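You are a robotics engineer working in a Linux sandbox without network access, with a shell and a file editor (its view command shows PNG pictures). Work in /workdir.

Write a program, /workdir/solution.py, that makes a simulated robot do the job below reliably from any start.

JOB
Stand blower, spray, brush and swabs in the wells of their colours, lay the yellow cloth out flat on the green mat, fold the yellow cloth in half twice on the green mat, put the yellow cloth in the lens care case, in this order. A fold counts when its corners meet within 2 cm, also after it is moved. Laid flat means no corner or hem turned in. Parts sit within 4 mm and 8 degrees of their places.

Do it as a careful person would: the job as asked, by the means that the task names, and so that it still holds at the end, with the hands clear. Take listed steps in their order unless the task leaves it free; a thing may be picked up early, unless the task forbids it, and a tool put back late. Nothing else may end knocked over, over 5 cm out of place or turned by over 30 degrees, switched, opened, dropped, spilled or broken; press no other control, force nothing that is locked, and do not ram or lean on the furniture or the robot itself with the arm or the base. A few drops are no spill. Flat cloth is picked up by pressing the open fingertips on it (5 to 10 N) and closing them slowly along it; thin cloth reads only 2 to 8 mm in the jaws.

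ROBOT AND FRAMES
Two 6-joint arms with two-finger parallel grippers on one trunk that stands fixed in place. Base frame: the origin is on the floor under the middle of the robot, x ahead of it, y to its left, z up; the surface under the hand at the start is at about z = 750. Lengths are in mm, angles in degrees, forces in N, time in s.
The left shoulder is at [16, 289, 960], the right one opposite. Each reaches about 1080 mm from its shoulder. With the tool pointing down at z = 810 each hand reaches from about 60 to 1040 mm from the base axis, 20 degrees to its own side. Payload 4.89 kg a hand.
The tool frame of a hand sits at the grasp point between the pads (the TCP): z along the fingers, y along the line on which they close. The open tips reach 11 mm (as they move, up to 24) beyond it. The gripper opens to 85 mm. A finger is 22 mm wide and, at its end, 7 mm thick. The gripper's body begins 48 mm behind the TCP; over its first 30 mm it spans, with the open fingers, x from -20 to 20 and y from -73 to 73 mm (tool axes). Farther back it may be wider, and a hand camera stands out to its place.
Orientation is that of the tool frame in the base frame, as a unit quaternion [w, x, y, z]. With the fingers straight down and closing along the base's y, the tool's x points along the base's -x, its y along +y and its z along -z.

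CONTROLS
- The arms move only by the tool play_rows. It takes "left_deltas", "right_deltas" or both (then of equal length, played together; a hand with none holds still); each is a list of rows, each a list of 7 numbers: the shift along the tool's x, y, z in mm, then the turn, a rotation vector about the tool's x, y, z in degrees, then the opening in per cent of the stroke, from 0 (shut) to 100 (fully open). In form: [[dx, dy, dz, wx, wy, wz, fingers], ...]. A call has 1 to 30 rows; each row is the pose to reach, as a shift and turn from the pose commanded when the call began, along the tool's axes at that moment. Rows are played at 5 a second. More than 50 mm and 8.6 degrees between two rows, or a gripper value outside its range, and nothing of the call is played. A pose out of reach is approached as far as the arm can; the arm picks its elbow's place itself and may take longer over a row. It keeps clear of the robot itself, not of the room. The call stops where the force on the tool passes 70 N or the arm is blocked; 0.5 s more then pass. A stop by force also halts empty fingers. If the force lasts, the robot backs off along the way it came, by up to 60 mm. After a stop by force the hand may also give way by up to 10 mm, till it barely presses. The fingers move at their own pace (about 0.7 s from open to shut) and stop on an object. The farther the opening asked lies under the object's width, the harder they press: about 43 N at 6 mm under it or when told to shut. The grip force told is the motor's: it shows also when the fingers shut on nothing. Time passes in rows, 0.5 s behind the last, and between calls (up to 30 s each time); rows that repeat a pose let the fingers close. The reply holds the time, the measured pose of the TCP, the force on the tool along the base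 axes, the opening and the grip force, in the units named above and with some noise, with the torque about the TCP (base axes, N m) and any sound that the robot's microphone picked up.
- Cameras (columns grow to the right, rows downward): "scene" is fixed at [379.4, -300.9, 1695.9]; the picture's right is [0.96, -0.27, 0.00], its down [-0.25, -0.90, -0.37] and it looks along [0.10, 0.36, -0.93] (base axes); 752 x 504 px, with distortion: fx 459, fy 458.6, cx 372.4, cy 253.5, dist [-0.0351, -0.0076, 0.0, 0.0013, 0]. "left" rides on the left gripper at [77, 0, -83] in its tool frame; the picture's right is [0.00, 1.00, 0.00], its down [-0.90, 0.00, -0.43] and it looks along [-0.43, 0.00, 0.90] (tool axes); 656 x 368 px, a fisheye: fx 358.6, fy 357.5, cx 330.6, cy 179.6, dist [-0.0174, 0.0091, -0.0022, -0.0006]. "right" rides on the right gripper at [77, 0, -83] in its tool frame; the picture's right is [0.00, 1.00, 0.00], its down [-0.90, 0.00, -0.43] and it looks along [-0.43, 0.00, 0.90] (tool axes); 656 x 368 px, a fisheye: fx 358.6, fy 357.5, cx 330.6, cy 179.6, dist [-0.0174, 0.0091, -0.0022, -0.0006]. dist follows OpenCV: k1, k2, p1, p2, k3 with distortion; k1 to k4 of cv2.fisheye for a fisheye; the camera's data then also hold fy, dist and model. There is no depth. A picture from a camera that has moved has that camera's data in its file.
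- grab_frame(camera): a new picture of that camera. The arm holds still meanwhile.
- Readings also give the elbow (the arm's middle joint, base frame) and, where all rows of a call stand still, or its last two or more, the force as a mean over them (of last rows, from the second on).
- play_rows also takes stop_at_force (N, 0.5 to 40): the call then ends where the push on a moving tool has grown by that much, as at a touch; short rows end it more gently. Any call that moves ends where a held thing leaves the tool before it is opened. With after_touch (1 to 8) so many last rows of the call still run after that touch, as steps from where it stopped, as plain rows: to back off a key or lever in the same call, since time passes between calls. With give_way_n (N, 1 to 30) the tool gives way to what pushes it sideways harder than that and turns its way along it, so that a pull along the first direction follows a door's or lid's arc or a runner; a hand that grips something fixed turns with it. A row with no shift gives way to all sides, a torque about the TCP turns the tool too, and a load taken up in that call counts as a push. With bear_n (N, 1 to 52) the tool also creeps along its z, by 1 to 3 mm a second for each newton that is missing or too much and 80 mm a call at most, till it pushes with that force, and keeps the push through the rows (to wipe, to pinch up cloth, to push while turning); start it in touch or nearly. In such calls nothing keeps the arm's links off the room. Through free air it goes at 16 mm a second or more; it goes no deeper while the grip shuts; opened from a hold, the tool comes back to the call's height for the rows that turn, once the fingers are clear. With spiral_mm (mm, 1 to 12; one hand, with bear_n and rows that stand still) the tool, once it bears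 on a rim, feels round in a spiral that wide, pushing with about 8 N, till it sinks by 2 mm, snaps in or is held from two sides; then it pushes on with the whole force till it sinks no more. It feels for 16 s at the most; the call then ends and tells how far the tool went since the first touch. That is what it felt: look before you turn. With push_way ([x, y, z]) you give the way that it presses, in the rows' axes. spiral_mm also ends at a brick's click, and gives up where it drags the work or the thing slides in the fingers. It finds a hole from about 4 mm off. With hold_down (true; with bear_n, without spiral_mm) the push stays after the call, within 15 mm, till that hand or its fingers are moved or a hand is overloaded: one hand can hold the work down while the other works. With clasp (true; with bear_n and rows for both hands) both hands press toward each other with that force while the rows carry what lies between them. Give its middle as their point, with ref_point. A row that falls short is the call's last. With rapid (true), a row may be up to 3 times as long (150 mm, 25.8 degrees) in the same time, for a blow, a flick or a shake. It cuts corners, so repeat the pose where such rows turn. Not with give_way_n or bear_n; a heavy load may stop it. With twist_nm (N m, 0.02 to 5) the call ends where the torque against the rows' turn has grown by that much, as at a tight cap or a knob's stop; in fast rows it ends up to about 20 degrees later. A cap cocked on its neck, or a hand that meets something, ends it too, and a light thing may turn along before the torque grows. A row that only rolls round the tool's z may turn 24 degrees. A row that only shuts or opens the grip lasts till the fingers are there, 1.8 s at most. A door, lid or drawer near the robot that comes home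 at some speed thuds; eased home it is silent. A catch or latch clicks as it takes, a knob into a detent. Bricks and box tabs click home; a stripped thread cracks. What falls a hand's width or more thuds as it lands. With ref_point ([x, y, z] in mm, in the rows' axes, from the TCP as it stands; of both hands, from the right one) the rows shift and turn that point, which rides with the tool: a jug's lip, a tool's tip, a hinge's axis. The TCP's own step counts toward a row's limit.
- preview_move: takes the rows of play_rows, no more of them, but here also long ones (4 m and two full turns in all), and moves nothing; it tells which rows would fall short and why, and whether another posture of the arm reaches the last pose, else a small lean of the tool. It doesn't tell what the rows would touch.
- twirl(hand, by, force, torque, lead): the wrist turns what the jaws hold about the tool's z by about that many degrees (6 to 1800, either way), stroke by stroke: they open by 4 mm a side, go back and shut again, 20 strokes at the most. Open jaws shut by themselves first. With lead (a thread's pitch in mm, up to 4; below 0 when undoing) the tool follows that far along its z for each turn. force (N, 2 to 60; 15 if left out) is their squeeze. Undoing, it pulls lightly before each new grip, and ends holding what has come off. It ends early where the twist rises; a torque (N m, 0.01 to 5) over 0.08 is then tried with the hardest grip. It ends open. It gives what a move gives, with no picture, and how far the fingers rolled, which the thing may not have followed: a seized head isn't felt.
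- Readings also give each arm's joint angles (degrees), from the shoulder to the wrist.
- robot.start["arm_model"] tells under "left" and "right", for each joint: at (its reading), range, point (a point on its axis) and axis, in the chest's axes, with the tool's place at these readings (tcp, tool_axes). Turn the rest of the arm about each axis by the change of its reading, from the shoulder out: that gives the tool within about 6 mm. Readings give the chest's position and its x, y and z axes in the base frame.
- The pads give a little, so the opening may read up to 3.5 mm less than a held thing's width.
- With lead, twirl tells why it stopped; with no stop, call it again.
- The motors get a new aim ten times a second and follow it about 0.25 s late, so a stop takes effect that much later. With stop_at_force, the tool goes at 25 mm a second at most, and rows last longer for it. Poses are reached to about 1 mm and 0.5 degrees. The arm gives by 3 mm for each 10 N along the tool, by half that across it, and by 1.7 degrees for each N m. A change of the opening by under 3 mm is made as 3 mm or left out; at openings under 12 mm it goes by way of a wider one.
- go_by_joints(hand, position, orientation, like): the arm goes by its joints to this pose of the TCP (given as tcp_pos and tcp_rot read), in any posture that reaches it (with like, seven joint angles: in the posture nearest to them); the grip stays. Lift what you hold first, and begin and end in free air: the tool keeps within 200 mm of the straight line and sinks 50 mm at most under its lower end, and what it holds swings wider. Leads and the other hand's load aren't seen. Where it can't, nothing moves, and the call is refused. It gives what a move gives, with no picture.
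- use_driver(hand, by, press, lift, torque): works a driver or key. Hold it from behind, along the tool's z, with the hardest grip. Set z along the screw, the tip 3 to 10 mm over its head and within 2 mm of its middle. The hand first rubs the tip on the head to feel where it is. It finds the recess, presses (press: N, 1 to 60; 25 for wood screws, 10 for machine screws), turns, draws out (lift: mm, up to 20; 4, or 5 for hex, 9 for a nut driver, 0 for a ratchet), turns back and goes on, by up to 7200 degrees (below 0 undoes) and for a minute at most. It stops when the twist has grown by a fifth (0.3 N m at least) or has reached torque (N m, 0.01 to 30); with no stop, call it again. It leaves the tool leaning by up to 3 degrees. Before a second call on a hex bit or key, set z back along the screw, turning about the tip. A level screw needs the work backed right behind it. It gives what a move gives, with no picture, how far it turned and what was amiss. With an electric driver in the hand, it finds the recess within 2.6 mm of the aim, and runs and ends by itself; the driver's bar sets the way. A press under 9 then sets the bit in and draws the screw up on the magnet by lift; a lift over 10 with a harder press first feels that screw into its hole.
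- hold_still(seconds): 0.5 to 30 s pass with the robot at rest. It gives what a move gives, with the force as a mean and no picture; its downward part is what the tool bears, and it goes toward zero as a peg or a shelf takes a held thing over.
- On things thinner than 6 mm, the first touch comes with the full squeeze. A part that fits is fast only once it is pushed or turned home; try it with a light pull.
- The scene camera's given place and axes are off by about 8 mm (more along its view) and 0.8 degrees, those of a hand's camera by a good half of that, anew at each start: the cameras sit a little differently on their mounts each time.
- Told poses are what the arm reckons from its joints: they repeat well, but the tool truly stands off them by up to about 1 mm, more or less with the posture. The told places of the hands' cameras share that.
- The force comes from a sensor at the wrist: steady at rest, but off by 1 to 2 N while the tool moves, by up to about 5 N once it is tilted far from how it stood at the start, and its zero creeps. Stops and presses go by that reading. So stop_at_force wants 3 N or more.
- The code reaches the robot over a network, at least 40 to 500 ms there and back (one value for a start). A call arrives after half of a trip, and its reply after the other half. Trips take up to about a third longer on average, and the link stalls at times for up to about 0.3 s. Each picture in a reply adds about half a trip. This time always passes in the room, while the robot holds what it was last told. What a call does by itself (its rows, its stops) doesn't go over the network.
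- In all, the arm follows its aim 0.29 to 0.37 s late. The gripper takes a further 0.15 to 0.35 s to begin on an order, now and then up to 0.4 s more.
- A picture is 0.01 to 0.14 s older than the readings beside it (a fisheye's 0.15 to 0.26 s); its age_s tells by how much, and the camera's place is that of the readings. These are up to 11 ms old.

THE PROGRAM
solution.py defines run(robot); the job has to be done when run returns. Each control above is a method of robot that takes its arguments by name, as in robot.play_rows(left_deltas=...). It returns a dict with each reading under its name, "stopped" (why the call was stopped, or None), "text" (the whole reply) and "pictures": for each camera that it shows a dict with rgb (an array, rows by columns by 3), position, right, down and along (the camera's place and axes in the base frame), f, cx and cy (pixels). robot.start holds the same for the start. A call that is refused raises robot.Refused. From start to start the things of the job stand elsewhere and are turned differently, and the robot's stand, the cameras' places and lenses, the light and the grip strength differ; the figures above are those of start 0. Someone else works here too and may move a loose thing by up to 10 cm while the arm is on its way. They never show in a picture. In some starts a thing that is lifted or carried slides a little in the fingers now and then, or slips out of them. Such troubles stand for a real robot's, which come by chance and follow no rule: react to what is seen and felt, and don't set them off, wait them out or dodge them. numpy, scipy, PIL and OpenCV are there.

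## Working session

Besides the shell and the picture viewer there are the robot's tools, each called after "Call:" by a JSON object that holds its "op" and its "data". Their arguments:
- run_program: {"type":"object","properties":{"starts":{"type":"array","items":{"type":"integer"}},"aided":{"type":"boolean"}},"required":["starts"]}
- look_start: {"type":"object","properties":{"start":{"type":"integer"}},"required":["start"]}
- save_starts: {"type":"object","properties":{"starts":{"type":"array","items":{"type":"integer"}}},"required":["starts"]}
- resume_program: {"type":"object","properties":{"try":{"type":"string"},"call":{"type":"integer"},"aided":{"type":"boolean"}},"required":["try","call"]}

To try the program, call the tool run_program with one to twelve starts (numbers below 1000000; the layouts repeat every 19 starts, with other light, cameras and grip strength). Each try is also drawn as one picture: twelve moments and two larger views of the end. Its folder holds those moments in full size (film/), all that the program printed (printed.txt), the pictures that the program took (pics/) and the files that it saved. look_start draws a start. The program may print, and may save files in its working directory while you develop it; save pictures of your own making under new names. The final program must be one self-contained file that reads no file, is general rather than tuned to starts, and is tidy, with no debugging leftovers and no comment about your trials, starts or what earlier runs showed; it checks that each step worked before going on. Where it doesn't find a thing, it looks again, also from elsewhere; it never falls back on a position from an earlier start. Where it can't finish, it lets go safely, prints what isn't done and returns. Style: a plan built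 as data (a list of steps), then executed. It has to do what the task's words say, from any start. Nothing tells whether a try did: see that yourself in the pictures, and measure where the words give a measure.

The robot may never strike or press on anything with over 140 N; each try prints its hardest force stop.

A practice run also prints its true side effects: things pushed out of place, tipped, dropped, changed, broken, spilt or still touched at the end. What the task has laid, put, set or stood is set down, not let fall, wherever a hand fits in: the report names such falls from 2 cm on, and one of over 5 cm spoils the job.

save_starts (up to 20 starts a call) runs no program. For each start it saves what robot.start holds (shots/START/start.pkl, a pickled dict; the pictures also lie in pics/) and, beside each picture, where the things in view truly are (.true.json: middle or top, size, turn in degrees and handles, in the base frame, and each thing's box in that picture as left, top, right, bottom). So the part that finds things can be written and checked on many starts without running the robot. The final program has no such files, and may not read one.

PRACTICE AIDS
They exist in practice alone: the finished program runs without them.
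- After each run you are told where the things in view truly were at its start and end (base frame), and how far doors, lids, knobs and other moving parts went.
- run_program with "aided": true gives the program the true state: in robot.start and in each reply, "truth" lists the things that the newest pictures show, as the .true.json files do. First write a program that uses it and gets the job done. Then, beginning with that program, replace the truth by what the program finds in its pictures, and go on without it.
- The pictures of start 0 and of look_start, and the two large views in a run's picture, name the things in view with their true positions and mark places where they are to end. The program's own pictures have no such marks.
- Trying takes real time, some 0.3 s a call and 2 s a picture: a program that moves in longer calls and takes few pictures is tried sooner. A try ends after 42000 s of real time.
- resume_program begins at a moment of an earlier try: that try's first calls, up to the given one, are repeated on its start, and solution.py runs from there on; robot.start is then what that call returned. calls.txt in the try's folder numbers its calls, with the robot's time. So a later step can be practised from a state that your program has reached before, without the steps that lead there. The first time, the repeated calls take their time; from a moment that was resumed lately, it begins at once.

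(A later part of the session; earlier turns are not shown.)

```bash
cd /workdir; sed -n 245,362p dev/src/50_cloth.py
```

```text
        raise Slipped('the yellow cloth')
    end = home + way * 118
    if way[0] > 0:
        back = home - way * (TABLE_EDGE + 19)
        stations = [(hanging, 1070), (back, 1060), (back, 830), (back + way * 40, 800), (end - way * 30, 797)]
    else:
        back = home - way * 125
        while not all(rig.reaches(hand, pose) for hand, pose in holding(back, 1030, span).items()):
            back = back + way * 10
        stations = [(back, 1030), *[(back + way * ahead, MAT_Z + 24 + rise) for ahead, rise in TRAIL[:-1] * 212]]
        if V['flat'] == 'B':
            end = home + way * (TABLE_EDGE + 10)
    rig.move(together(*[holding(xy, z, span) for xy, z in stations], holding(end, 788, span)), step=25)
    release(rig, HANDS, 44, height=10)
    bench.ridge = int(np.sign(way[0]))


def smooth(bench, cloth):
    """Draws the cloth to the middle of the mat, away from the hem that was held, so that the ridge there is pulled flat.

    Of each hand one fingertip presses on the cloth by a leading corner, and the other is beyond the hem.
    """
    rig, lead = bench.rig, -bench.ridge
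    gap, end_gap = (76.0, 44.0) if V['draw'] == 'close' else (56.0, 56.0)
    grips, ends = {}, {}
    for hand in HANDS:
        corner = corner_of(cloth, lead, OUTWARD[hand])
        shift = bench.on_mat(lead * 132, OUTWARD[hand] * CLOTH_SIDE / 2 + HOME_Y) - corner
        shift[1] = np.clip(shift[1], -abs(shift[0]) / 2, abs(shift[0]) / 2)
        place = corner - turned([lead * (38 - gap / 2), OUTWARD[hand] * 26], cloth.angle)
        grips[hand] = Pose(at(place, CLEAR_Z), cloth.angle - 90 * OUTWARD[hand], gap)
        ends[hand] = place + shift - unit(cloth.angle) * lead * (gap - end_gap) / 2
        note('DRAW', hand, corner, shift)
    touch_down(rig, grips, 7)
    rig.move({hand: [rig.changed(hand, pos=at(ends[hand], rig.aim[hand].pos[2]), gap=end_gap)] for hand in HANDS},
             step=4 if V['draw'] == 'fast' else 1.5, hold=1, bear_n=7)
    rig.move({hand: [rig.changed(hand, 45)] for hand in HANDS}, step=20)


def is_spread(cloth):
    tips = np.array([c.tip for c in cloth.corners if abs(c.angle - 90) < 28]).reshape(-1, 2)
    return len(tips) >= 3 and cloth.size.min() > 205 and cloth.size.max() < 270 and cloth.area > 0.8 * CLOTH_SIDE ** 2


def overhang(bench, xy):
    """How far places are beyond the table's front edge."""
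    return -TABLE_EDGE - turned(xy - bench.mat.middle, -bench.mat.angle)[..., 0]


def is_on_mat(bench, cloth):
    return box_distance(cloth.outline, bench.mat.middle, MAT_SIZE, bench.mat.angle).max() < 2


def lay_flat(bench):
    near = bench.cloth.middle if bench.cloth else bench.heap.mean(axis=0) if len(bench.heap) else search_cloth(bench)
    tried, stale, widest, draws = [], 0, 0.0, 0
    for attempt in range(ROUNDS):
        cloth = see_cloth(bench, near)
        square = is_spread(cloth) and abs(cloth.angle - bench.mat.angle) < 25
        short = 132 + (turned(cloth.outline - bench.mat.middle, -bench.mat.angle)[:, 0] * bench.ridge).min()
        to_smooth = square and draws > 0 and (short > 15 or not is_on_mat(bench, cloth)) and cloth.area > 0.83 * CLOTH_SIDE ** 2
        if is_flat(cloth, 0 if to_smooth else V['allow'] + attempt) and is_on_mat(bench, cloth):
            return
        stale, widest = (0, cloth.area) if cloth.area > 1.04 * widest else (stale + 1, widest)
        near = cloth_home(bench)
        try:
            if in_case(bench, cloth.middle):
                near = hang_out(bench, cloth, attempt)
            elif norm(cloth.outline.mean(axis=0) - near) > 110:
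                near = tow(bench, cloth)
            elif to_smooth and (overhang(bench, cloth.outline).max() > -4 or V['flat'] == 'S' and is_flat(cloth, 8, 22)):
                draws, stale = draws - 1, stale - 1
                smooth(bench, cloth)
            elif (stale < 4 or is_spread(cloth)) and (hem := best_hem(bench, cloth, tried)):
                _, grips, turn, lay, ends = hem
                tried = tried[-1:] + [ends]
                if pinch(bench.rig, grips):
                    spread(bench, grips, turn, lay)
                    tried, draws = [], 2
                    if attempt > 4: V['flat'] = 'S'
            else:
                near, stale, widest = hang_out(bench, cloth, attempt), 0, 0.0
        except (Slipped, Blocked) as mishap:
            note('MISHAP', mishap)
            give_up_hold(bench)
    raise Trouble('the yellow cloth does not lie flat')


# ---------------------------------------------------------------- folding

def box_corner(cloth, x, y):
    return cloth.middle + turned(cloth.size / 2 * [x, y], cloth.angle)


def corner_of(cloth, x, y):
    """The outline's corner by a corner of its rectangle."""
    corner = corner_near(cloth, box_corner(cloth, x, y), 22)
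    return corner.tip if corner else box_corner(cloth, x, y)


def edge_along(cloth, start, way):
    """Where a line from a place inside the cloth crosses its outline."""
    offsets = cloth.outline - start
    ahead = offsets[(offsets @ way > 0) & (np.abs(cross(way, offsets)) < 9)] @ way
    if not len(ahead):
        raise Spoiled
    return start + way * np.median(ahead)


def is_strip(cloth):
    return (np.abs(cloth.size - [CLOTH_SIDE / 2, CLOTH_SIDE]) < [V.get('tol', 14), 16]).all() and cloth.area > 0.86 * cloth.size.prod()


def is_packet(cloth):
    return (np.abs(cloth.size - CLOTH_SIDE / 2) < V.get('tol', 24)).all() and cloth.area > 0.8 * cloth.size.prod()


def fold_once(bench):
```

```bash
cd /workdir; sed -n 1,330p dev/src/40_items.py
```

```text
# ---------------------------------------------------------------- the work place

CLEAR_Z = 905.0     # a hand's grasp point at this height passes over everything on the table
ITEM_TRIES = 8


class Bench:
    """The robot and what is known of the things before it."""

    def __init__(self, robot):
        self.rig = Rig(robot)
        self.mat = None
        self.case = None
        self.case_home = None
        self.loose = {}     # item name -> where it stands on the table
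        self.stood = []     # the items in their wells
        self.heap = np.zeros((0, 2))
        self.cloth = None
        self.ridge = 0      # which hem of the cloth was held last: 1 the far one, -1 the near one
        self.busy = None    # the hand that carries an item

    def on_mat(self, x, y):
        return self.mat.middle + turned([x, y], self.mat.angle)

    def idle_gap(self, hand):
        return self.rig.aim[hand].gap if hand == self.busy else OPEN

    def rest_pose(self, hand):
        return Pose(np.array([340.0, OUTWARD[hand] * 520, 1030.0]), 0.0, self.idle_gap(hand))

    def park(self, *hands):
        rig = self.rig
        away = [hand for hand in hands if norm(rig.aim[hand].pos - self.rest_pose(hand).pos) > 10]
        if away:
            rig.move({hand: rig.over(hand, self.rest_pose(hand), CLEAR_Z) for hand in away})

    def within_reach(self, hand, pose):
        """A pose, drawn toward the shoulder as far as needed."""
        for _ in range(40):
            if self.rig.reaches(hand, pose):
                break
            pose = pose._replace(pos=pose.pos + at(unit(heading(self.rig.shoulder[hand] - pose.pos)), 0) * 10)
        return pose

    def look(self, hand, pose):
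        pose = pose._replace(gap=self.idle_gap(hand))
        self.rig.go(hand, *self.rig.over(hand, pose, CLEAR_Z), hold=2)
        return self.rig.view(hand)

    def look_at(self, hand, xy, height, yaw=0.0):
        """A view with a place in the middle of the part of the picture that the fingers leave free."""
        return self.look(hand, self.within_reach(hand, camera_over(xy, height, yaw, 0.3 * (height - TABLE_Z))))

    def overview(self):
        """Views of the whole work place, from the scene camera and from both hands."""
        rig = self.rig
        self.park(*HANDS)
        views = [rig.view('scene')]
        for hand in HANDS:
            views.append(self.look_at(hand, self.on_mat(0, OUTWARD[hand] * 280), 1150))
        return views


def survey(bench):
    """Finds the mat, measures how the cameras sit, then finds the case, the items and the cloth."""
    rig = bench.rig
    start_views = [View(picture) for picture in rig.robot.start['pictures'].values()]
    bench.park(*HANDS)
    shots = [('scene', rig.picture('scene'))]
    ahead = np.array([600.0, 0.0])
    mat = find_mat([View(shots[0][1])], ahead, 500) or find_mat(start_views, ahead, 500)
    for hand in HANDS:
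        if mat is None:
            mat = find_mat([bench.look_at(hand, ahead + [0, OUTWARD[hand] * 100], 1250)], ahead, 500)
            bench.park(hand)
    if mat is None:
        raise Trouble('the green mat is not in sight')
    bench.mat = mat
    for yaw, height, back in ((80, 1010, 90), (0, 1100, 130), (-80, 1050, 110)):
        rig.move({hand: [camera_over(bench.on_mat(-40, OUTWARD[hand] * 240), height, OUTWARD[hand] * yaw, back)]
                  for hand in HANDS}, hold=2)
        shots += [(hand, rig.picture(hand)) for hand in HANDS]
    rig.mounts, misses = fit_mounts(shots, mat.middle)
    note('mounts', rig.mounts, len(misses), np.median(misses))
    views = [View(picture, rig.mounts[name]) for name, picture in shots]
    bench.mat = find_mat(views, mat.middle, 300) or mat
    bench.case = find_case(views[:1] + views[1::2], bench.on_mat(0, 250), 300)
    if bench.case is None:
        locate_case(bench, 'left')
    take_stock(bench, views[:1] + views[2::2], bench.on_mat(0, -280), 300)


def take_stock(bench, views, near, half):
    """Notes where the loose items and the cloth are."""
    for item in ITEMS:
        if item not in bench.stood:
            place = find_item(views, item, near, half, exclude=lambda xy: in_case(bench, xy))
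            if place is not None:
                bench.loose[item.name] = place
    plan = Plan(views[0], near, half, TABLE_Z + 15, 10.0)
    bench.heap = plan.xy[largest_patch(is_colour(plan.rgb, 'yellow'))]


def in_case(bench, xy):
    return box_distance(xy, bench.case.middle, CASE_SIZE, bench.case.angle) < 8


def locate_case(bench, hand, view=None):
    """Finds the case again: in a given view, then from above, then from everywhere."""
    near = bench.case.middle if bench.case else bench.on_mat(0, 250)
    case = view and find_case([view], near, 130)
    case = case or find_case([bench.look_at(hand, near, 1100)], near, 200)
    case = case or find_case(bench.overview(), bench.on_mat(0, 200), 450)
    if not case:
        raise Trouble('the lens care case is not in sight')
    bench.case = case
    return case


# ---------------------------------------------------------------- standing the items

def obstacles(bench, but=None):
    """Places, radii and top heights of what stands about."""
    things = [(bench.loose[i.name], i.width / 2, TABLE_Z + item_height(i))
              for i in ITEMS if i.name in bench.loose and i is not but]
    things += [(on_case(bench.case, i.well), i.width / 2, CASE_FLOOR_Z + item_height(i)) for i in bench.stood]
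    return things


def hand_clearance(bench, xy, yaw, but=None):
    """The room between a low hand (fingers, knuckles and camera) and the things that stand about."""
    room = [min(box_distance(place, xy, (34, 136), yaw), box_distance(place, xy - unit(yaw) * 70, (50, 40), yaw) + 25) - radius
            for place, radius, _ in obstacles(bench, but)]
    return min(room, default=100.0)


def grasp_yaw(bench, hand, item, place, liked):
    def merit(yaw):
        tips = place + np.outer([-1, 1], unit(yaw + 90)) * (item.width / 2 + 16)
        cloth = min(norm(bench.heap[:, None] - tips).min(initial=30.0), 30)
        return min(hand_clearance(bench, place, yaw, item), 25) + 0.4 * cloth - 0.02 * abs(yaw - liked)
    return max(bench.rig.bearing(hand, place) + np.arange(-140, 141, 10), key=merit)


def carry_path(bench, item, start, goal):
    """Poses that take an item from one pose to another, as low as the things on the way allow."""
    count = int(max(norm(goal.pos[:2] - start.pos[:2]) / 15, 1)) + 1
    poses = [between(start, goal, share) for share in np.linspace(0, 1, count + 1)]
    xy = np.array([pose.pos[:2] for pose in poses])
    foot = np.full(len(xy), MAT_Z + 12)
    foot[box_distance(xy, bench.case.middle, CASE_SIZE, bench.case.angle) < 45] = CASE_TOP_Z + 14
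    if len(bench.heap):
        foot[norm(xy[:, None] - bench.heap).min(axis=1) < item.width / 2 + 12] = TABLE_Z + 70
    for place, radius, top in obstacles(bench, item):
        for k, pose in enumerate(poses):
            if norm(xy[k] - place) < radius + item.width / 2 + 8 or \
                    box_distance(place, xy[k], (30, item.width + 24), pose.yaw) < radius + 4:
                foot[k] = max(foot[k], top + 10)
            elif box_distance(place, xy[k], (40, 140), pose.yaw) < radius + 6:
                foot[k] = max(foot[k], top - item.grip_height - 5)
    foot = ndimage.maximum_filter1d(foot, 3)
    foot = np.max(foot - 15 * np.abs(np.arange(len(xy))[:, None] - np.arange(len(xy))), axis=1)
    lifted = [pose._replace(pos=at(pose.pos, z + item.grip_height)) for pose, z in zip(poses, foot)]
    bends = [k for k in range(len(xy)) if k in (0, len(xy) - 1) or abs(foot[k - 1] - 2 * foot[k] + foot[k + 1]) > 1]
    return [lifted[k] for k in bends] + [goal]


def holds(rig, hand, item):
    return -4.5 < rig.width(hand) - item.width < 7


def backed(pose, length):
    """A pose drawn back along its fingers."""
    return pose._replace(pos=pose.pos - rotation(pose).apply([0, 0, length]))


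def seize(bench, hand, item, grip):
    """Goes on to a grip and shuts the fingers on an item; False if they meet something or miss it."""
    rig = bench.rig
    if not rig.go(hand, grip, step=5, stop_at_force=5):
        rig.go(hand, grip._replace(gap=item.width + 6), grip._replace(gap=item.width - 7), hold=1)
        if holds(rig, hand, item):
            bench.loose.pop(item.name, None)
            bench.busy = hand
            return True
    rig.go(hand, rig.changed(hand, gap=grip.gap), backed(grip, 70))
    return False


def let_go(bench, hand, item):
    """Opens the fingers round an item and draws them clear of it."""
    rig, bench.busy = bench.rig, None
    loose = rig.changed(hand, gap=min(item.width + 24, 60))
    rig.go(hand, loose, hold=2)
    rig.go(hand, backed(loose, item_height(item) - item.grip_height + 35), step=15)


def put_down(bench, hand, item):
    """Lowers the held item till it touches, and lets go."""
    bench.rig.go(hand, bench.rig.changed(hand, -45), step=4, stop_at_force=4)
    let_go(bench, hand, item)


def set_down(bench, hand, item):
    """Stands the held item on a free place of the mat; it may hang lower in the fingers than it was taken."""
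    rig, place = bench.rig, free_spot(bench, item)
    above = rig.changed(hand, pos=at(place, MAT_Z + item.grip_height + 10))
    rig.go(hand, *[pose._replace(pos=pose.pos + 25 * UP) for pose in carry_path(bench, item, rig.aim[hand], above)], step=30)
    put_down(bench, hand, item)
    bench.loose[item.name] = place


def room_at(bench, item, xy):
    """How far a place is from the other things."""
    return min(*[norm(xy - place) - radius for place, radius, _ in obstacles(bench, item)],
               box_distance(xy, bench.case.middle, CASE_SIZE, bench.case.angle) + 20,
               norm(bench.heap - xy).min(initial=200.0) + 20)


def mat_places(bench):
    return [bench.on_mat(x - 10, y - 20) for x, y in grid((80, 20), (100, 20))]


def free_spot(bench, item):
    """A place on the mat, clear of other things, that both hands reach."""
    places = [xy for xy in mat_places(bench) if all(bench.rig.reaches(h, Pose(at(xy, CLEAR_Z), 0.0, OPEN), 25) for h in HANDS)]
    return max(places, key=lambda xy: min(room_at(bench, item, xy), 95) - 0.05 * norm(xy - bench.on_mat(-40, -60)))


def nearest_hand(bench, xy):
    return min(HANDS, key=lambda hand: norm(xy - bench.rig.shoulder[hand][:2]))


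def tug_cloth_off(bench, hand, item):
    """Draws the cloth a little away from an item that it touches."""
    rig, place = bench.rig, bench.loose[item.name]
    view = bench.look(hand, camera_over(place, 1030, rig.yaws(hand, place, heading(bench.heap.mean(axis=0) - place), 360)[0], 12))
    plan = Plan(view, place, 150, TABLE_Z + 25, 2.0)
    yellow = ndimage.binary_opening(is_colour(plan.rgb, 'yellow'), np.ones((3, 3)))
    note('cloth gap', norm(plan.xy[yellow] - place).min(initial=99.0) - item.width / 2)
    if norm(plan.xy[yellow] - place).min(initial=99.0) > item.width / 2 + 8:
        return
    inner = plan.xy[ndimage.binary_erosion(yellow, iterations=7)]
    for xy in sorted(inner, key=lambda xy: abs(norm(xy - place) - 55))[:400:10]:
        end = xy + unit(heading(bench.heap.mean(axis=0) - place)) * 45
        for yaw in rig.yaws(hand, xy, heading(place - xy), 45):
            if all(hand_clearance(bench, p, yaw) > 12 and rig.reaches(hand, Pose(at(p, CLEAR_Z), yaw, 0.0)) for p in (xy, end)):
                if pinch(rig, {hand: Pose(at(xy, CLEAR_Z), yaw, 40.0)}):
                    rig.go(hand, rig.changed(hand, pos=at(end, rig.aim[hand].pos[2] + 10)), step=8)
                    release(rig, [hand], 44)
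                return


def pick_item(bench, hand, item, liked_yaw):
    """Takes an upright item from the table; False if it is not standing where it was last seen, or is missed."""
    rig = bench.rig
    gap = item.width + 24
    if norm(bench.heap - bench.loose[item.name]).min(initial=99.0) < item.width / 2 + 25:
        tug_cloth_off(bench, hand, item)
    place, height = bench.loose[item.name], CLEAR_Z
    for _ in range(5):
        yaw = grasp_yaw(bench, hand, item, place, liked_yaw) if height == CLEAR_Z else rig.aim[hand].yaw
        pose = Pose(at(place, height), yaw, gap)
        if not rig.reaches(hand, pose):
            return False
        rig.go(hand, *(rig.over(hand, pose, CLEAR_Z) if height == CLEAR_Z else [pose]), hold=2)
        view = rig.view(hand)
        seen = find_item([view], item, place, 130, exclude=lambda xy: in_case(bench, xy))
        if seen is None or norm(seen - place) < 15 and not stands_at(view, item, at(seen, TABLE_Z), bench.case, 15):
            del bench.loose[item.name]
            return False
        shift, place = norm(seen - place), seen
        bench.loose[item.name] = place
        if height < CLEAR_Z and shift < 4:
            rig.go(hand, pose._replace(pos=at(place, height)))
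            return seize(bench, hand, item, rig.changed(hand, pos=at(place, TABLE_Z + item.grip_height)))
        height = CLEAR_Z if shift > 15 else TABLE_Z + item_height(item) + tip_reach(gap) + 8
    return False


def well_poses(bench, hand, item):
    """Where the hand holds an item to look at its well, and where the item then stands in it."""
    well = on_case(bench.case, item.well)
    for yaw in (*bench.rig.yaws(hand, well, bench.case.angle + 180, 360), *bench.rig.yaws(hand, well, bench.case.angle, 360)):
        across = unit(bench.case.angle + 90)
        looking = Pose(at(well - 45 * across, CASE_TOP_Z + 18 + item.grip_height), yaw, item.width - 7)
        seated = looking._replace(pos=at(well, CASE_FLOOR_Z + item.grip_height))
        if all(bench.rig.reaches(hand, p._replace(pos=at(p.pos, CLEAR_Z + 20))) for p in (looking, seated)):
            return looking, seated
    return None


def lower_into(rig, hand, mouth):
    """Lowers an item from 9 mm over its well, feeling round the rim if it catches; True once it is in."""
    def depth():
        return mouth.pos[2] - 9 - rig.pos(hand)[2]

    rig.go(hand, mouth._replace(pos=at(mouth.pos, rig.aim[hand].pos[2])), mouth, step=15, hold=1)
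    rig.go(hand, mouth._replace(pos=mouth.pos - [0, 0, 38]), step=3, stop_at_force=5)
    caught = depth()
    note('depth', caught)
    if caught > 11:
        return True
    rig.go(hand, rig.aim[hand], hold=2, bear_n=9, spiral_mm=5)
    note('spiral', depth(), rig.pos(hand) - mouth.pos)
    return depth() > min(caught + 9, 11)


def put_in_well(bench, hand, item):
    """Stands the held item in its well; False if it had to be put down elsewhere."""
    rig = bench.rig
    empty = [i for i in ITEMS if i not in bench.stood]
    for _ in range(3):
        poses = well_poses(bench, hand, item)
        if poses is None:
            break
        looking, seated = poses
        rig.go(hand, *carry_path(bench, item, rig.aim[hand], looking), step=35, hold=2)
        view = rig.view(hand)
        slide = slid_by(view, item, rig.pos(hand) - item.grip_height * UP, bench.case)
        if slide is None:
            break
        case = find_well(view, bench.case, item, empty)
        if case is None:
            rig.go(hand, rig.changed(hand, 170), hold=2)
            locate_case(bench, hand, rig.view(hand))
            continue
        bench.case = case
```

```bash
cd /workdir; sed -n 330,610p dev/src/40_items.py; cat dev/e18.py; cat /tmp/mk18.py
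```

```text
        bench.case = case
        height = WELL_TOP_Z + 9 + item.grip_height + max(slide - 2, 0)
        if lower_into(rig, hand, seated._replace(pos=at(on_case(case, item.well), height))):
            let_go(bench, hand, item)
            return True
        rig.go(hand, rig.changed(hand, 30), step=15)
        break
    set_down(bench, hand, item)
    return False


def stands_in_well(bench, hand, item):
    """Looks at a well from its side, and from another side if that shows something amiss."""
    rig = bench.rig
    for side in (-1, 1):
        well = on_case(bench.case, item.well)
        pose = camera_over(well + unit(bench.case.angle + 90) * side * 120, 1010,
                           rig.yaws(hand, well, bench.case.angle)[0], 50)
        view = bench.look(hand, bench.within_reach(hand, pose))
        case = locate_case(bench, hand, view)
        if stands_at(view, item, at(on_case(case, item.well), CASE_FLOOR_Z), case, 6.5):
            return True
    return False


def stand_item(bench, item):
    rig = bench.rig
    for _ in range(ITEM_TRIES):
        try:
            if item.name not in bench.loose and not set_upright(bench, item):
                continue
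            above = Pose(at(bench.loose[item.name], CLEAR_Z), 0.0, OPEN)
            takers = [hand for hand in HANDS[::-1] if rig.reaches(hand, above, 20)]
            if not takers:
                raise Trouble(f'the {item.name} is out of reach')
            hand = next((h for h in takers if well_poses(bench, h, item)), takers[0])
            bench.park(other(hand))
            poses = well_poses(bench, hand, item)
            if (pick_item(bench, hand, item, poses[0].yaw if poses else rig.aim[hand].yaw)
                    and put_in_well(bench, hand, item) and stands_in_well(bench, hand, item)):
                bench.stood.append(item)
                return
        except (Slipped, Blocked) as mishap:
            note('MISHAP', mishap)
            bench.loose.pop(item.name, None)
            clear_hands(bench)
    raise Trouble(f'the {item.name} does not stand in its well')


def check_items(bench):
    """Stands again what no longer stands properly in its well."""
    bench.park('right')
    row = on_case(bench.case, (0, -60))
    view = bench.look('left', bench.within_reach('left', camera_over(row, 1080, bench.rig.yaws('left', row, bench.case.angle)[0], 80)))
    case = locate_case(bench, 'left', view)
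    for item in list(bench.stood):
        if not stands_at(view, item, at(on_case(case, item.well), CASE_FLOOR_Z), case, 6.5):
            bench.park('right')
            if not stands_in_well(bench, 'left', item):
                bench.stood.remove(item)
                stand_item(bench, item)


def clear_hands(bench):
    """After a mishap: opens the hands where they are and draws them back, up and apart."""
    rig, bench.busy = bench.rig, None
    for hand in HANDS:
        rig.sync(hand)
        for move in (lambda: rig.changed(hand, gap=min(rig.width(hand) + 30, OPEN)), lambda: backed(rig.aim[hand], 40),
                     lambda: rig.changed(hand, pos=rig.aim[hand].pos + [0, OUTWARD[hand] * 25, 60])):
            with contextlib.suppress(Slipped, Blocked):
                rig.go(hand, move(), step=20, hold=1)


# ---------------------------------------------------------------- fallen items

def sight_item(bench, item, near=None):
    """How an item lies or stands, from two close views of each patch of its colour in turn."""
    if near is None:
        views = bench.overview()
        bench.case = find_case(views, bench.case.middle, 130) or bench.case
        places = paint_places(views, item, bench.case, bench.mat.middle)
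    for place in [near] if near is not None else places[:5]:
        hand = nearest_hand(bench, place)
        if bench.rig.reaches(hand, Pose(at(place, CLEAR_Z), 0.0, OPEN)):
            bench.park(other(hand))
            sight = fit_item([bench.look_at(hand, place + [0, side], 1000) for side in (-75, 75)], item, place, bench.case)
            if sight:
                return sight
    return None if near is None else sight_item(bench, item)


def grip_on(bench, item, sight, yaw, lean):
    """The pose that has the fingertips round an item's body, leaning toward its foot and clear of the ground."""
    pose = Pose(None, yaw, item.width + 20, -unit(heading(sight.axis)) * lean)
    way = rotation(pose).apply([0, 0, 1])
    tips = sight.foot + sight.axis * (item.grip_height - 23) + way * 13 * norm(np.cross(way, sight.axis))
    lowest = (CASE_FLOOR_Z + 2 if in_case(bench, tips[:2]) else MAT_Z) + 2 + 11 * unit(lean)[1]
    return pose._replace(pos=tips - way * (max(lowest - tips[2], 0) / -way[2] + 23))


def erecting(bench, hand, item, sight):
    """The grip on a lying item, the pose in which it then stands on the same spot, and the room for both; or None."""
    xy, way, tilt = (sight.foot + 30 * sight.axis)[:2], heading(sight.axis), tilt_of(sight.axis)
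    for yaw in bench.rig.yaws(hand, xy, way, 360):
        grip = grip_on(bench, item, sight, yaw, min(tilt - 35, 55))
        stand = grip._replace(lean=grip.lean + unit(way) * tilt)
        foot = (rotation(stand) * rotation(grip).inv()).apply(sight.foot - grip.pos)
        stand = stand._replace(pos=at(xy, MAT_Z + 12) - foot, gap=item.width - 7)
        if all(bench.rig.reaches(hand, pose._replace(pos=at(pose.pos, z)), 25) for pose in (grip, stand) for z in (780, CLEAR_Z)):
            swept = xy + np.outer(np.linspace(-150, 120, 10), unit(way))
            beyond = box_distance(swept, bench.on_mat(-100, 0), MAT_SIZE + [200, 60], bench.mat.angle).max()
            return grip, stand, min(*(room_at(bench, item, p) - 75 for p in swept), -beyond)
    return None


def finger_rooms(bench, grip):
    """How far the left and the right finger of an upright hand are from the case's walls and wells."""
    rims = [np.linspace(a, b, 100) for a, b in CASE_WALLS] + [item.well + item.well_radius * CIRCLE for item in ITEMS]
    return [box_distance(on_case(bench.case, np.concatenate(rims)), grip.pos[:2] + unit(grip.yaw + side) * (grip.gap / 2 + 5),
                         (22, 10), grip.yaw).min() for side in (90, -90)]


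def roll_aside(bench, hand, item, sight, way):
    """Rolls a lying item along a heading under the fingertips; tells the place."""
    rig, body = bench.rig, sight.foot + 35 * sight.axis
    touch_down(rig, {hand: Pose(at(body[:2] + unit(way), CLEAR_Z), rig.yaws(hand, body, way)[0], 14.0)}, 3, body[2] + item.width / 2)
    rig.go(hand, rig.changed(hand, pos=rig.aim[hand].pos + at(unit(way) * 42, 0)), step=4, bear_n=3)
    rig.go(hand, rig.changed(hand, 60), step=20)
    return body[:2] + unit(way) * 25


def fetch(bench, item, sight):
    """Lays a lying item where there is room to stand it up, or rolls it to where it can be taken; tells the place."""
    rig, way = bench.rig, heading(sight.axis)
    options = []
    for hand, xy, goal in itertools.product(HANDS, mat_places(bench)[::3], range(-135, 136, 45)):
        plan = erecting(bench, hand, item, Sight(at(xy - 30 * unit(goal), MAT_Z + item.width / 2), at(unit(goal), 0)))
        for yaw in rig.yaws(hand, sight.foot, way) if plan else []:
            grip = grip_on(bench, item, sight, yaw, 0)
            laid = Pose(at(xy, grip.pos[2] + 8), yaw + wrap(goal - way), item.width - 7)
            if all(rig.reaches(hand, pose._replace(pos=at(pose.pos, CLEAR_Z))) for pose in (grip, laid)):
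                options.append((min(plan[2], 25) + min(hand_clearance(bench, grip.pos[:2], yaw, item), 10)
                                - 0.03 * abs(laid.yaw - yaw) - 0.02 * norm(laid.pos - grip.pos), hand, grip, laid))
    if not options:
        raise Trouble(f'the {item.name} lies out of reach')
    _, hand, grip, laid = max(options, key=lambda option: option[0])
    bench.park(other(hand))
    rig.go(hand, *rig.over(hand, backed(grip, 45), CLEAR_Z))
    left, right = finger_rooms(bench, grip)
    note('rooms', left, right)
    if min(left, right) < 1 or not seize(bench, hand, item, grip):
        return roll_aside(bench, hand, item, sight, grip.yaw + (90 if left > right else -90))
    way_there = np.linspace(grip.pos[:2], laid.pos[:2], 12)
    crowded = any(norm(way_there - place).min() < radius + 85 for place, radius, _ in obstacles(bench, item))
    rig.go(hand, *rig.over(hand, laid, CLEAR_Z if crowded else grip.pos[2] + 42), step=25)
    rig.go(hand, rig.changed(hand, -45), step=3, stop_at_force=4)
    let_go(bench, hand, item)
    return laid.pos[:2]


def set_upright(bench, item):
    """Finds an item that is lost, has fallen or sits askew, and stands it on the mat; False if that fails."""
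    rig, near = bench.rig, None
    for fetched in range(4):
        sight = sight_item(bench, item, near)
        if sight is None:
            return False
        xy, tilt = sight.foot[:2], tilt_of(sight.axis)
        note('SIGHT', sight, tilt)
        if tilt < 12 and not in_case(bench, xy):
            bench.loose[item.name] = xy
            return True
        if tilt < 50:
            hand = nearest_hand(bench, xy)
            bench.park(other(hand))
            grip = grip_on(bench, item, sight, grasp_yaw(bench, hand, item, xy, rig.yaws(hand, xy, bench.case.angle)[0]), tilt)
            rig.go(hand, *rig.over(hand, backed(grip, 65), CLEAR_Z))
            if not seize(bench, hand, item, grip):
                return False
            rig.go(hand, backed(rig.aim[hand], 30), backed(rig.aim[hand], 40)._replace(lean=(0.0, 0.0)), step=10)
            set_down(bench, hand, item)
            return True
        plans = [(hand, *plan) for hand in HANDS if (plan := erecting(bench, hand, item, sight))]
        hand, grip, stand, room = max(plans, key=lambda plan: plan[3], default=(None, None, None, -np.inf))
        if room > -25 * min(fetched, 2) and not in_case(bench, xy):
            bench.park(other(hand))
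            rig.go(hand, *rig.over(hand, backed(grip, 45), CLEAR_Z))
            if not seize(bench, hand, item, grip):
                return False
            rig.go(hand, rig.changed(hand, 22), stand._replace(pos=stand.pos + 8 * UP), stand, step=15)
            put_down(bench, hand, item)
            bench.loose[item.name] = (sight.foot + 30 * sight.axis)[:2]
            return True
        near = fetch(bench, item, sight)
    return False


# ---------------------------------------------------------------- making room on the mat

WORK_SIZE = MAT_SIZE + [40, -10]


def free_table(views, case, near):
    """A map of how far each place is from anything that lies on the table, the case apart."""
    plans = [Plan(view, near, 420, TABLE_Z, 3.0) for view in views]
    bare = np.any([(is_colour(p.rgb, 'wood') | is_colour(p.rgb, 'green')) & p.seen for p in plans], axis=0)
    bare |= box_distance(plans[0].xy, case.middle, CASE_SIZE, case.angle) < 18
    return plans[0], ndimage.distance_transform_edt(~ndimage.binary_opening(~bare, np.ones((4, 4)))) * 3.0


def slide_case(bench, goal):
    """Takes the case by a wall of its tray and slides it to a place."""
    rig, hand = bench.rig, 'left'
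    bench.park(other(hand))
    for attempt in range(5):
        case = locate_case(bench, hand)
        miss, turn = norm(goal.middle - case.middle), wrap(goal.angle - case.angle)
        if miss < 12 + 4 * attempt and abs(turn) < 6 + 3 * attempt:
            return
        grips = []
        for local, along in (((0, -136), 0), ((-98.5, -45), 90), ((98.5, -45), 90)):
            xy = on_case(case, local)
            for yaw in rig.yaws(hand, xy, case.angle + along):
                pose = Pose(at(xy, CASE_TOP_Z + 6), yaw, 24.0)
                end = Pose(at(on_case(goal, local), CASE_TOP_Z + 10), yaw + turn, 0.0)
                if all(rig.reaches(hand, p._replace(pos=at(p.pos, CLEAR_Z))) for p in (pose, end)):
                    grips.append((min(hand_clearance(bench, xy, yaw), 50) - 0.3 * xy[1] - 0.05 * abs(yaw), pose, end))
        if not grips or attempt == 4:
            break
        _, pose, end = max(grips, key=lambda grip: grip[0])
        with contextlib.suppress(Slipped, Blocked):
            rig.go(hand, *rig.over(hand, backed(pose, 26), CLEAR_Z))
            if not rig.go(hand, pose, step=5, stop_at_force=6):
                rig.go(hand, pose._replace(gap=0.0), hold=1)
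                if rig.width(hand) > 0.4:
                    rig.go(hand, rig.changed(hand, 4), hold=2)
                    rig.go(hand, between(rig.aim[hand], end, 0.03), between(rig.aim[hand], end, 0.97), end, step=8)
                    rig.go(hand, rig.changed(hand, -4), step=2)
        rig.go(hand, rig.changed(hand, gap=24.0))
        rig.go(hand, rig.changed(hand, 40))
    raise Trouble('the case could not be slid')


def make_room(bench):
    """Slides the case off the part of the mat that the cloth needs."""
    bench.park('right')
    view = bench.look_at('left', bench.case.middle + [30, 60], 1150)
    case = locate_case(bench, 'left', view)
    rim = np.concatenate([on_case(case, np.linspace(a, b, 25)) for a, b in CASE_WALLS[:4]])

    wells = on_case(case, [item.well for item in ITEMS])

    def overlap(shift):
        """How far the case is in the way of the cloth, or its items in the way of a hand's camera."""
        return max(0, *(-box_distance(points + shift, bench.mat.middle, WORK_SIZE + [0, 2 * more], bench.mat.angle).min()
                        for points, more in ((rim, 0), (wells, 78))))

    if overlap(np.zeros(2)) < 15:
        return
    views = [view, bench.look_at('left', case.middle + [60, 140], 1120, -70), bench.rig.view('scene')]
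    plan, room = free_table(views, case, case.middle + [0, 60])
    front = turned(rim - bench.mat.middle, -bench.mat.angle)[:, 0].min() + MAT_SIZE[0] / 2
    over_table = rim[turned(rim - bench.mat.middle, -bench.mat.angle)[:, 0] > 50 - MAT_SIZE[0] / 2]

    def cost(shift):
        tight = max(15 - min(plan.read(room, over_table + shift * [1, share]).min() for share in (0.5, 1)), 0)
        return norm(shift) + 6 * overlap(shift) + 30 * tight + 30 * max(min(front, 0) - front - shift[0], 0)

    shift = min(grid((60, 10), (110, 5)) + [-20, 110], key=cost)
    note('shift', shift, cost(shift))
    bench.case_home = bench.case_home or case
    slide_case(bench, Spot(case.middle + shift, case.angle))


def case_back(bench):
    if bench.case_home is not None:
        slide_case(bench, bench.case_home)
        bench.case_home = None
def topple(b, item, where):
    rig = b.rig; rng = np.random.default_rng(START)
    xy = on_case(b.case, TRAY_MIDDLE + [55, 0]) if where == 'tray' else free_spot(b, item) + rng.uniform(-15, 15, 2)
    if item.name not in b.loose: return
    hand = next((h for h in HANDS[::-1] if all(rig.reaches(h, Pose(at(p, CLEAR_Z), 0., OPEN), 25) for p in (xy, b.loose[item.name]))), None)
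    if hand is None: return
    b.park(other(hand))
    if not pick_item(b, hand, item, 0.): return
    above = rig.changed(hand, pos=at(xy, 762 + item.grip_height + 10)); rig.go(hand, *carry_path(b, item, rig.aim[hand], above), step=30)
    lean = unit(above.yaw + 180 + rng.uniform(-25, 25)) * -38
    rig.go(hand, above._replace(lean=lean, pos=at(xy, 758 + item.grip_height * .79 + item.width * .3)), hold=1); b.busy = None
    rig.go(hand, rig.changed(hand, gap=OPEN), hold=4); rig.go(hand, rig.changed(hand, 100, lean=(0., 0.))); note('TOPPLED', item.name, where)
def lenient(f, item=None):
    def g(b):
        try:
            if item and V.get('topple') and ITEMS[V['topple'][0]] is item:
                try: topple(b, item, V['topple'][1])
                except (Slipped, Blocked) as e: note('topple mishap', e); clear_hands(b)
            f(b)
        except Exception as e:
            note('TROUBLE', e, traceback.format_exc()[-500:]); print('trouble', e)
            if f is lay_flat and not is_flat(see_cloth(b, b.cloth.middle), 8, 22): raise
            if f is not lay_flat: clear_hands(b)
    return g
TABLE = {
 152: dict(flat='S', draw='slow', fold1='arc', over=14, dig=0, lean2=30, open=24., pack='F'),
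 153: dict(flat='B', draw='slow', fold1='comb', over=14, dig=8, lean2=0, open=40., pack='A'),
 154: dict(flat='S', draw='fast', fold1='comb', over=11, dig=8, lean2=30, open=24., pack='A', topple=(3, 'mat')),
 155: dict(flat='S', draw='close', fold1='arc', over=14, dig=0, lean2=None, more=20, open=40., pack='F'),
 156: dict(flat='B', draw='close', fold1='arc', over=11, dig=8, lean2=0, open=24., pack='F', topple=(0, 'mat')),
 157: dict(flat='S', draw='slow', fold1='comb', over=14, dig=0, lean2=30, more=15, open=40., pack='A'),
 159: dict(flat='S', draw='close', fold1='arc', over=17, dig=0, lean2=0, open=24., pack='A'),
 160: dict(flat='S', draw='fast', fold1='arc', over=14, dig=8, lean2=30, open=40., pack='F'),
 162: dict(flat='B', draw='fast', fold1='arc', over=14, dig=8, lean2=None, more=20, open=24., pack='A'),
 164: dict(flat='S', draw='slow', fold1='comb', over=11, dig=0, lean2=0, open=40., pack='F', topple=(2, 'tray')),
 168: dict(flat='B', draw='slow', fold1='arc', over=17, dig=8, lean2=30, more=15, open=24., pack='F'),
 170: dict(flat='S', draw='close', fold1='comb', over=14, dig=0, lean2=30, open=24., pack='A'),
}
class Late(BaseException): pass
_play = Rig.play
def _timed(s, rows, options):
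    if time.time() - T0 > 5700: raise Late
    return _play(s, rows, options)
Rig.play = _timed
def run(robot):
    global SETBACKS, ROUNDS, ITEM_TRIES
    b = Bench(Spy(robot)); V.update(tol=36, **TABLE[START]); note('V', V); SETBACKS = 0; ROUNDS = 10; ITEM_TRIES = 4
    plan = [s._replace(action=lenient(s.action, ITEMS[k - 1] if 1 <= k <= 4 else None)) if 1 <= k <= 7 else s for k, s in enumerate(PLAN)]
    try: print(len(execute(b, plan)), 'left'); b.park(*HANDS)
    except BaseException: note(traceback.format_exc()); print('exception')
import sys; sys.argv=['x','152']; sys.path.insert(0,'/workdir/dev')
from mock import *
exec(open('/workdir/dev/e18.py').read(), lib.__dict__)
Mock.preview_move=lambda s,**k: {'text':'ok'}
path='/workdir/runs/007_start64/state_room.pkl'
def bench(shapes):
    m=Mock(shapes,pickle.load(open(path,'rb'))['readings']); b=load_state(Spy(m),path); b.rig.mounts={}; return b,m
lib.locate_case=lambda bench,hand,view=None: bench.case
lib.find_case=lambda *a: None
V0=dict(V)
def stage(f,shapes,pushes=()):
    b,m=bench(shapes); pushes=list(pushes); po=lib.push_out; di=lib.smooth; db=lib.dab
    def p(*a): po(*a); m.shapes=pushes.pop(0)
    def d(*a): di(*a); m.shapes=pushes.pop(0)
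    lib.push_out=p; lib.smooth=d
    if f is not lay_flat: see_cloth(b,shapes[0].mean(0))
    f(b); lib.push_out=po; lib.smooth=di; print('done',f.__name__,round(DEV['t']),end='; ')
for st in (152,153,155,156):
    V.update(V0); V.update(tol=36,**lib.TABLE[st]); print('\n',st,end=' ')
    stage(lay_flat,[rec('007_start64/v117'),rec('007_start49/v161'),box_corners([495,2],[215,246],2) if V['flat']=='B' else box_corners([564,2],[232,246],2)],[[box_corners([545,2],[246,246],1)]])
    stage(fold_once,[box_corners([545,2],[246,246],1),box_corners([505,-4],[124,246],18)])
    stage(fold_again,[box_corners([505,-4],[124,246],18)],[[box_corners([468,-4],[124,246],18),box_corners([487,-62],[126,126],18)]])
    b,m=bench([0]); tray=on_case(b.case,TRAY_MIDDLE)
    if V['pack']=='A': stage(pack,[box_corners([487,-62],[126,126],18)],[[box_corners([435,-60],[126,126],-3),box_corners(tray,[126,126],b.case.angle)]])
    else: stage(pack,[box_corners([487,-62],[126,126],18),box_corners(tray,[126,126],b.case.angle)])
lib.seize=lambda *a: False
b,m=bench([box_corners([600,-300],[100,100],0)]); it=ITEMS[2]; b.stood=list(ITEMS[:2])
print(fetch(b,it,Sight(at(on_case(b.case,(85,-70)),768),at(unit(b.case.angle+90),0))),on_case(b.case,(85,-35)),on_case(b.case,(0,-35)))
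b.rig.go('left',Pose(at([500,100],850),0.,15.)); set_down(b,'left',it); print(b.loose)
```

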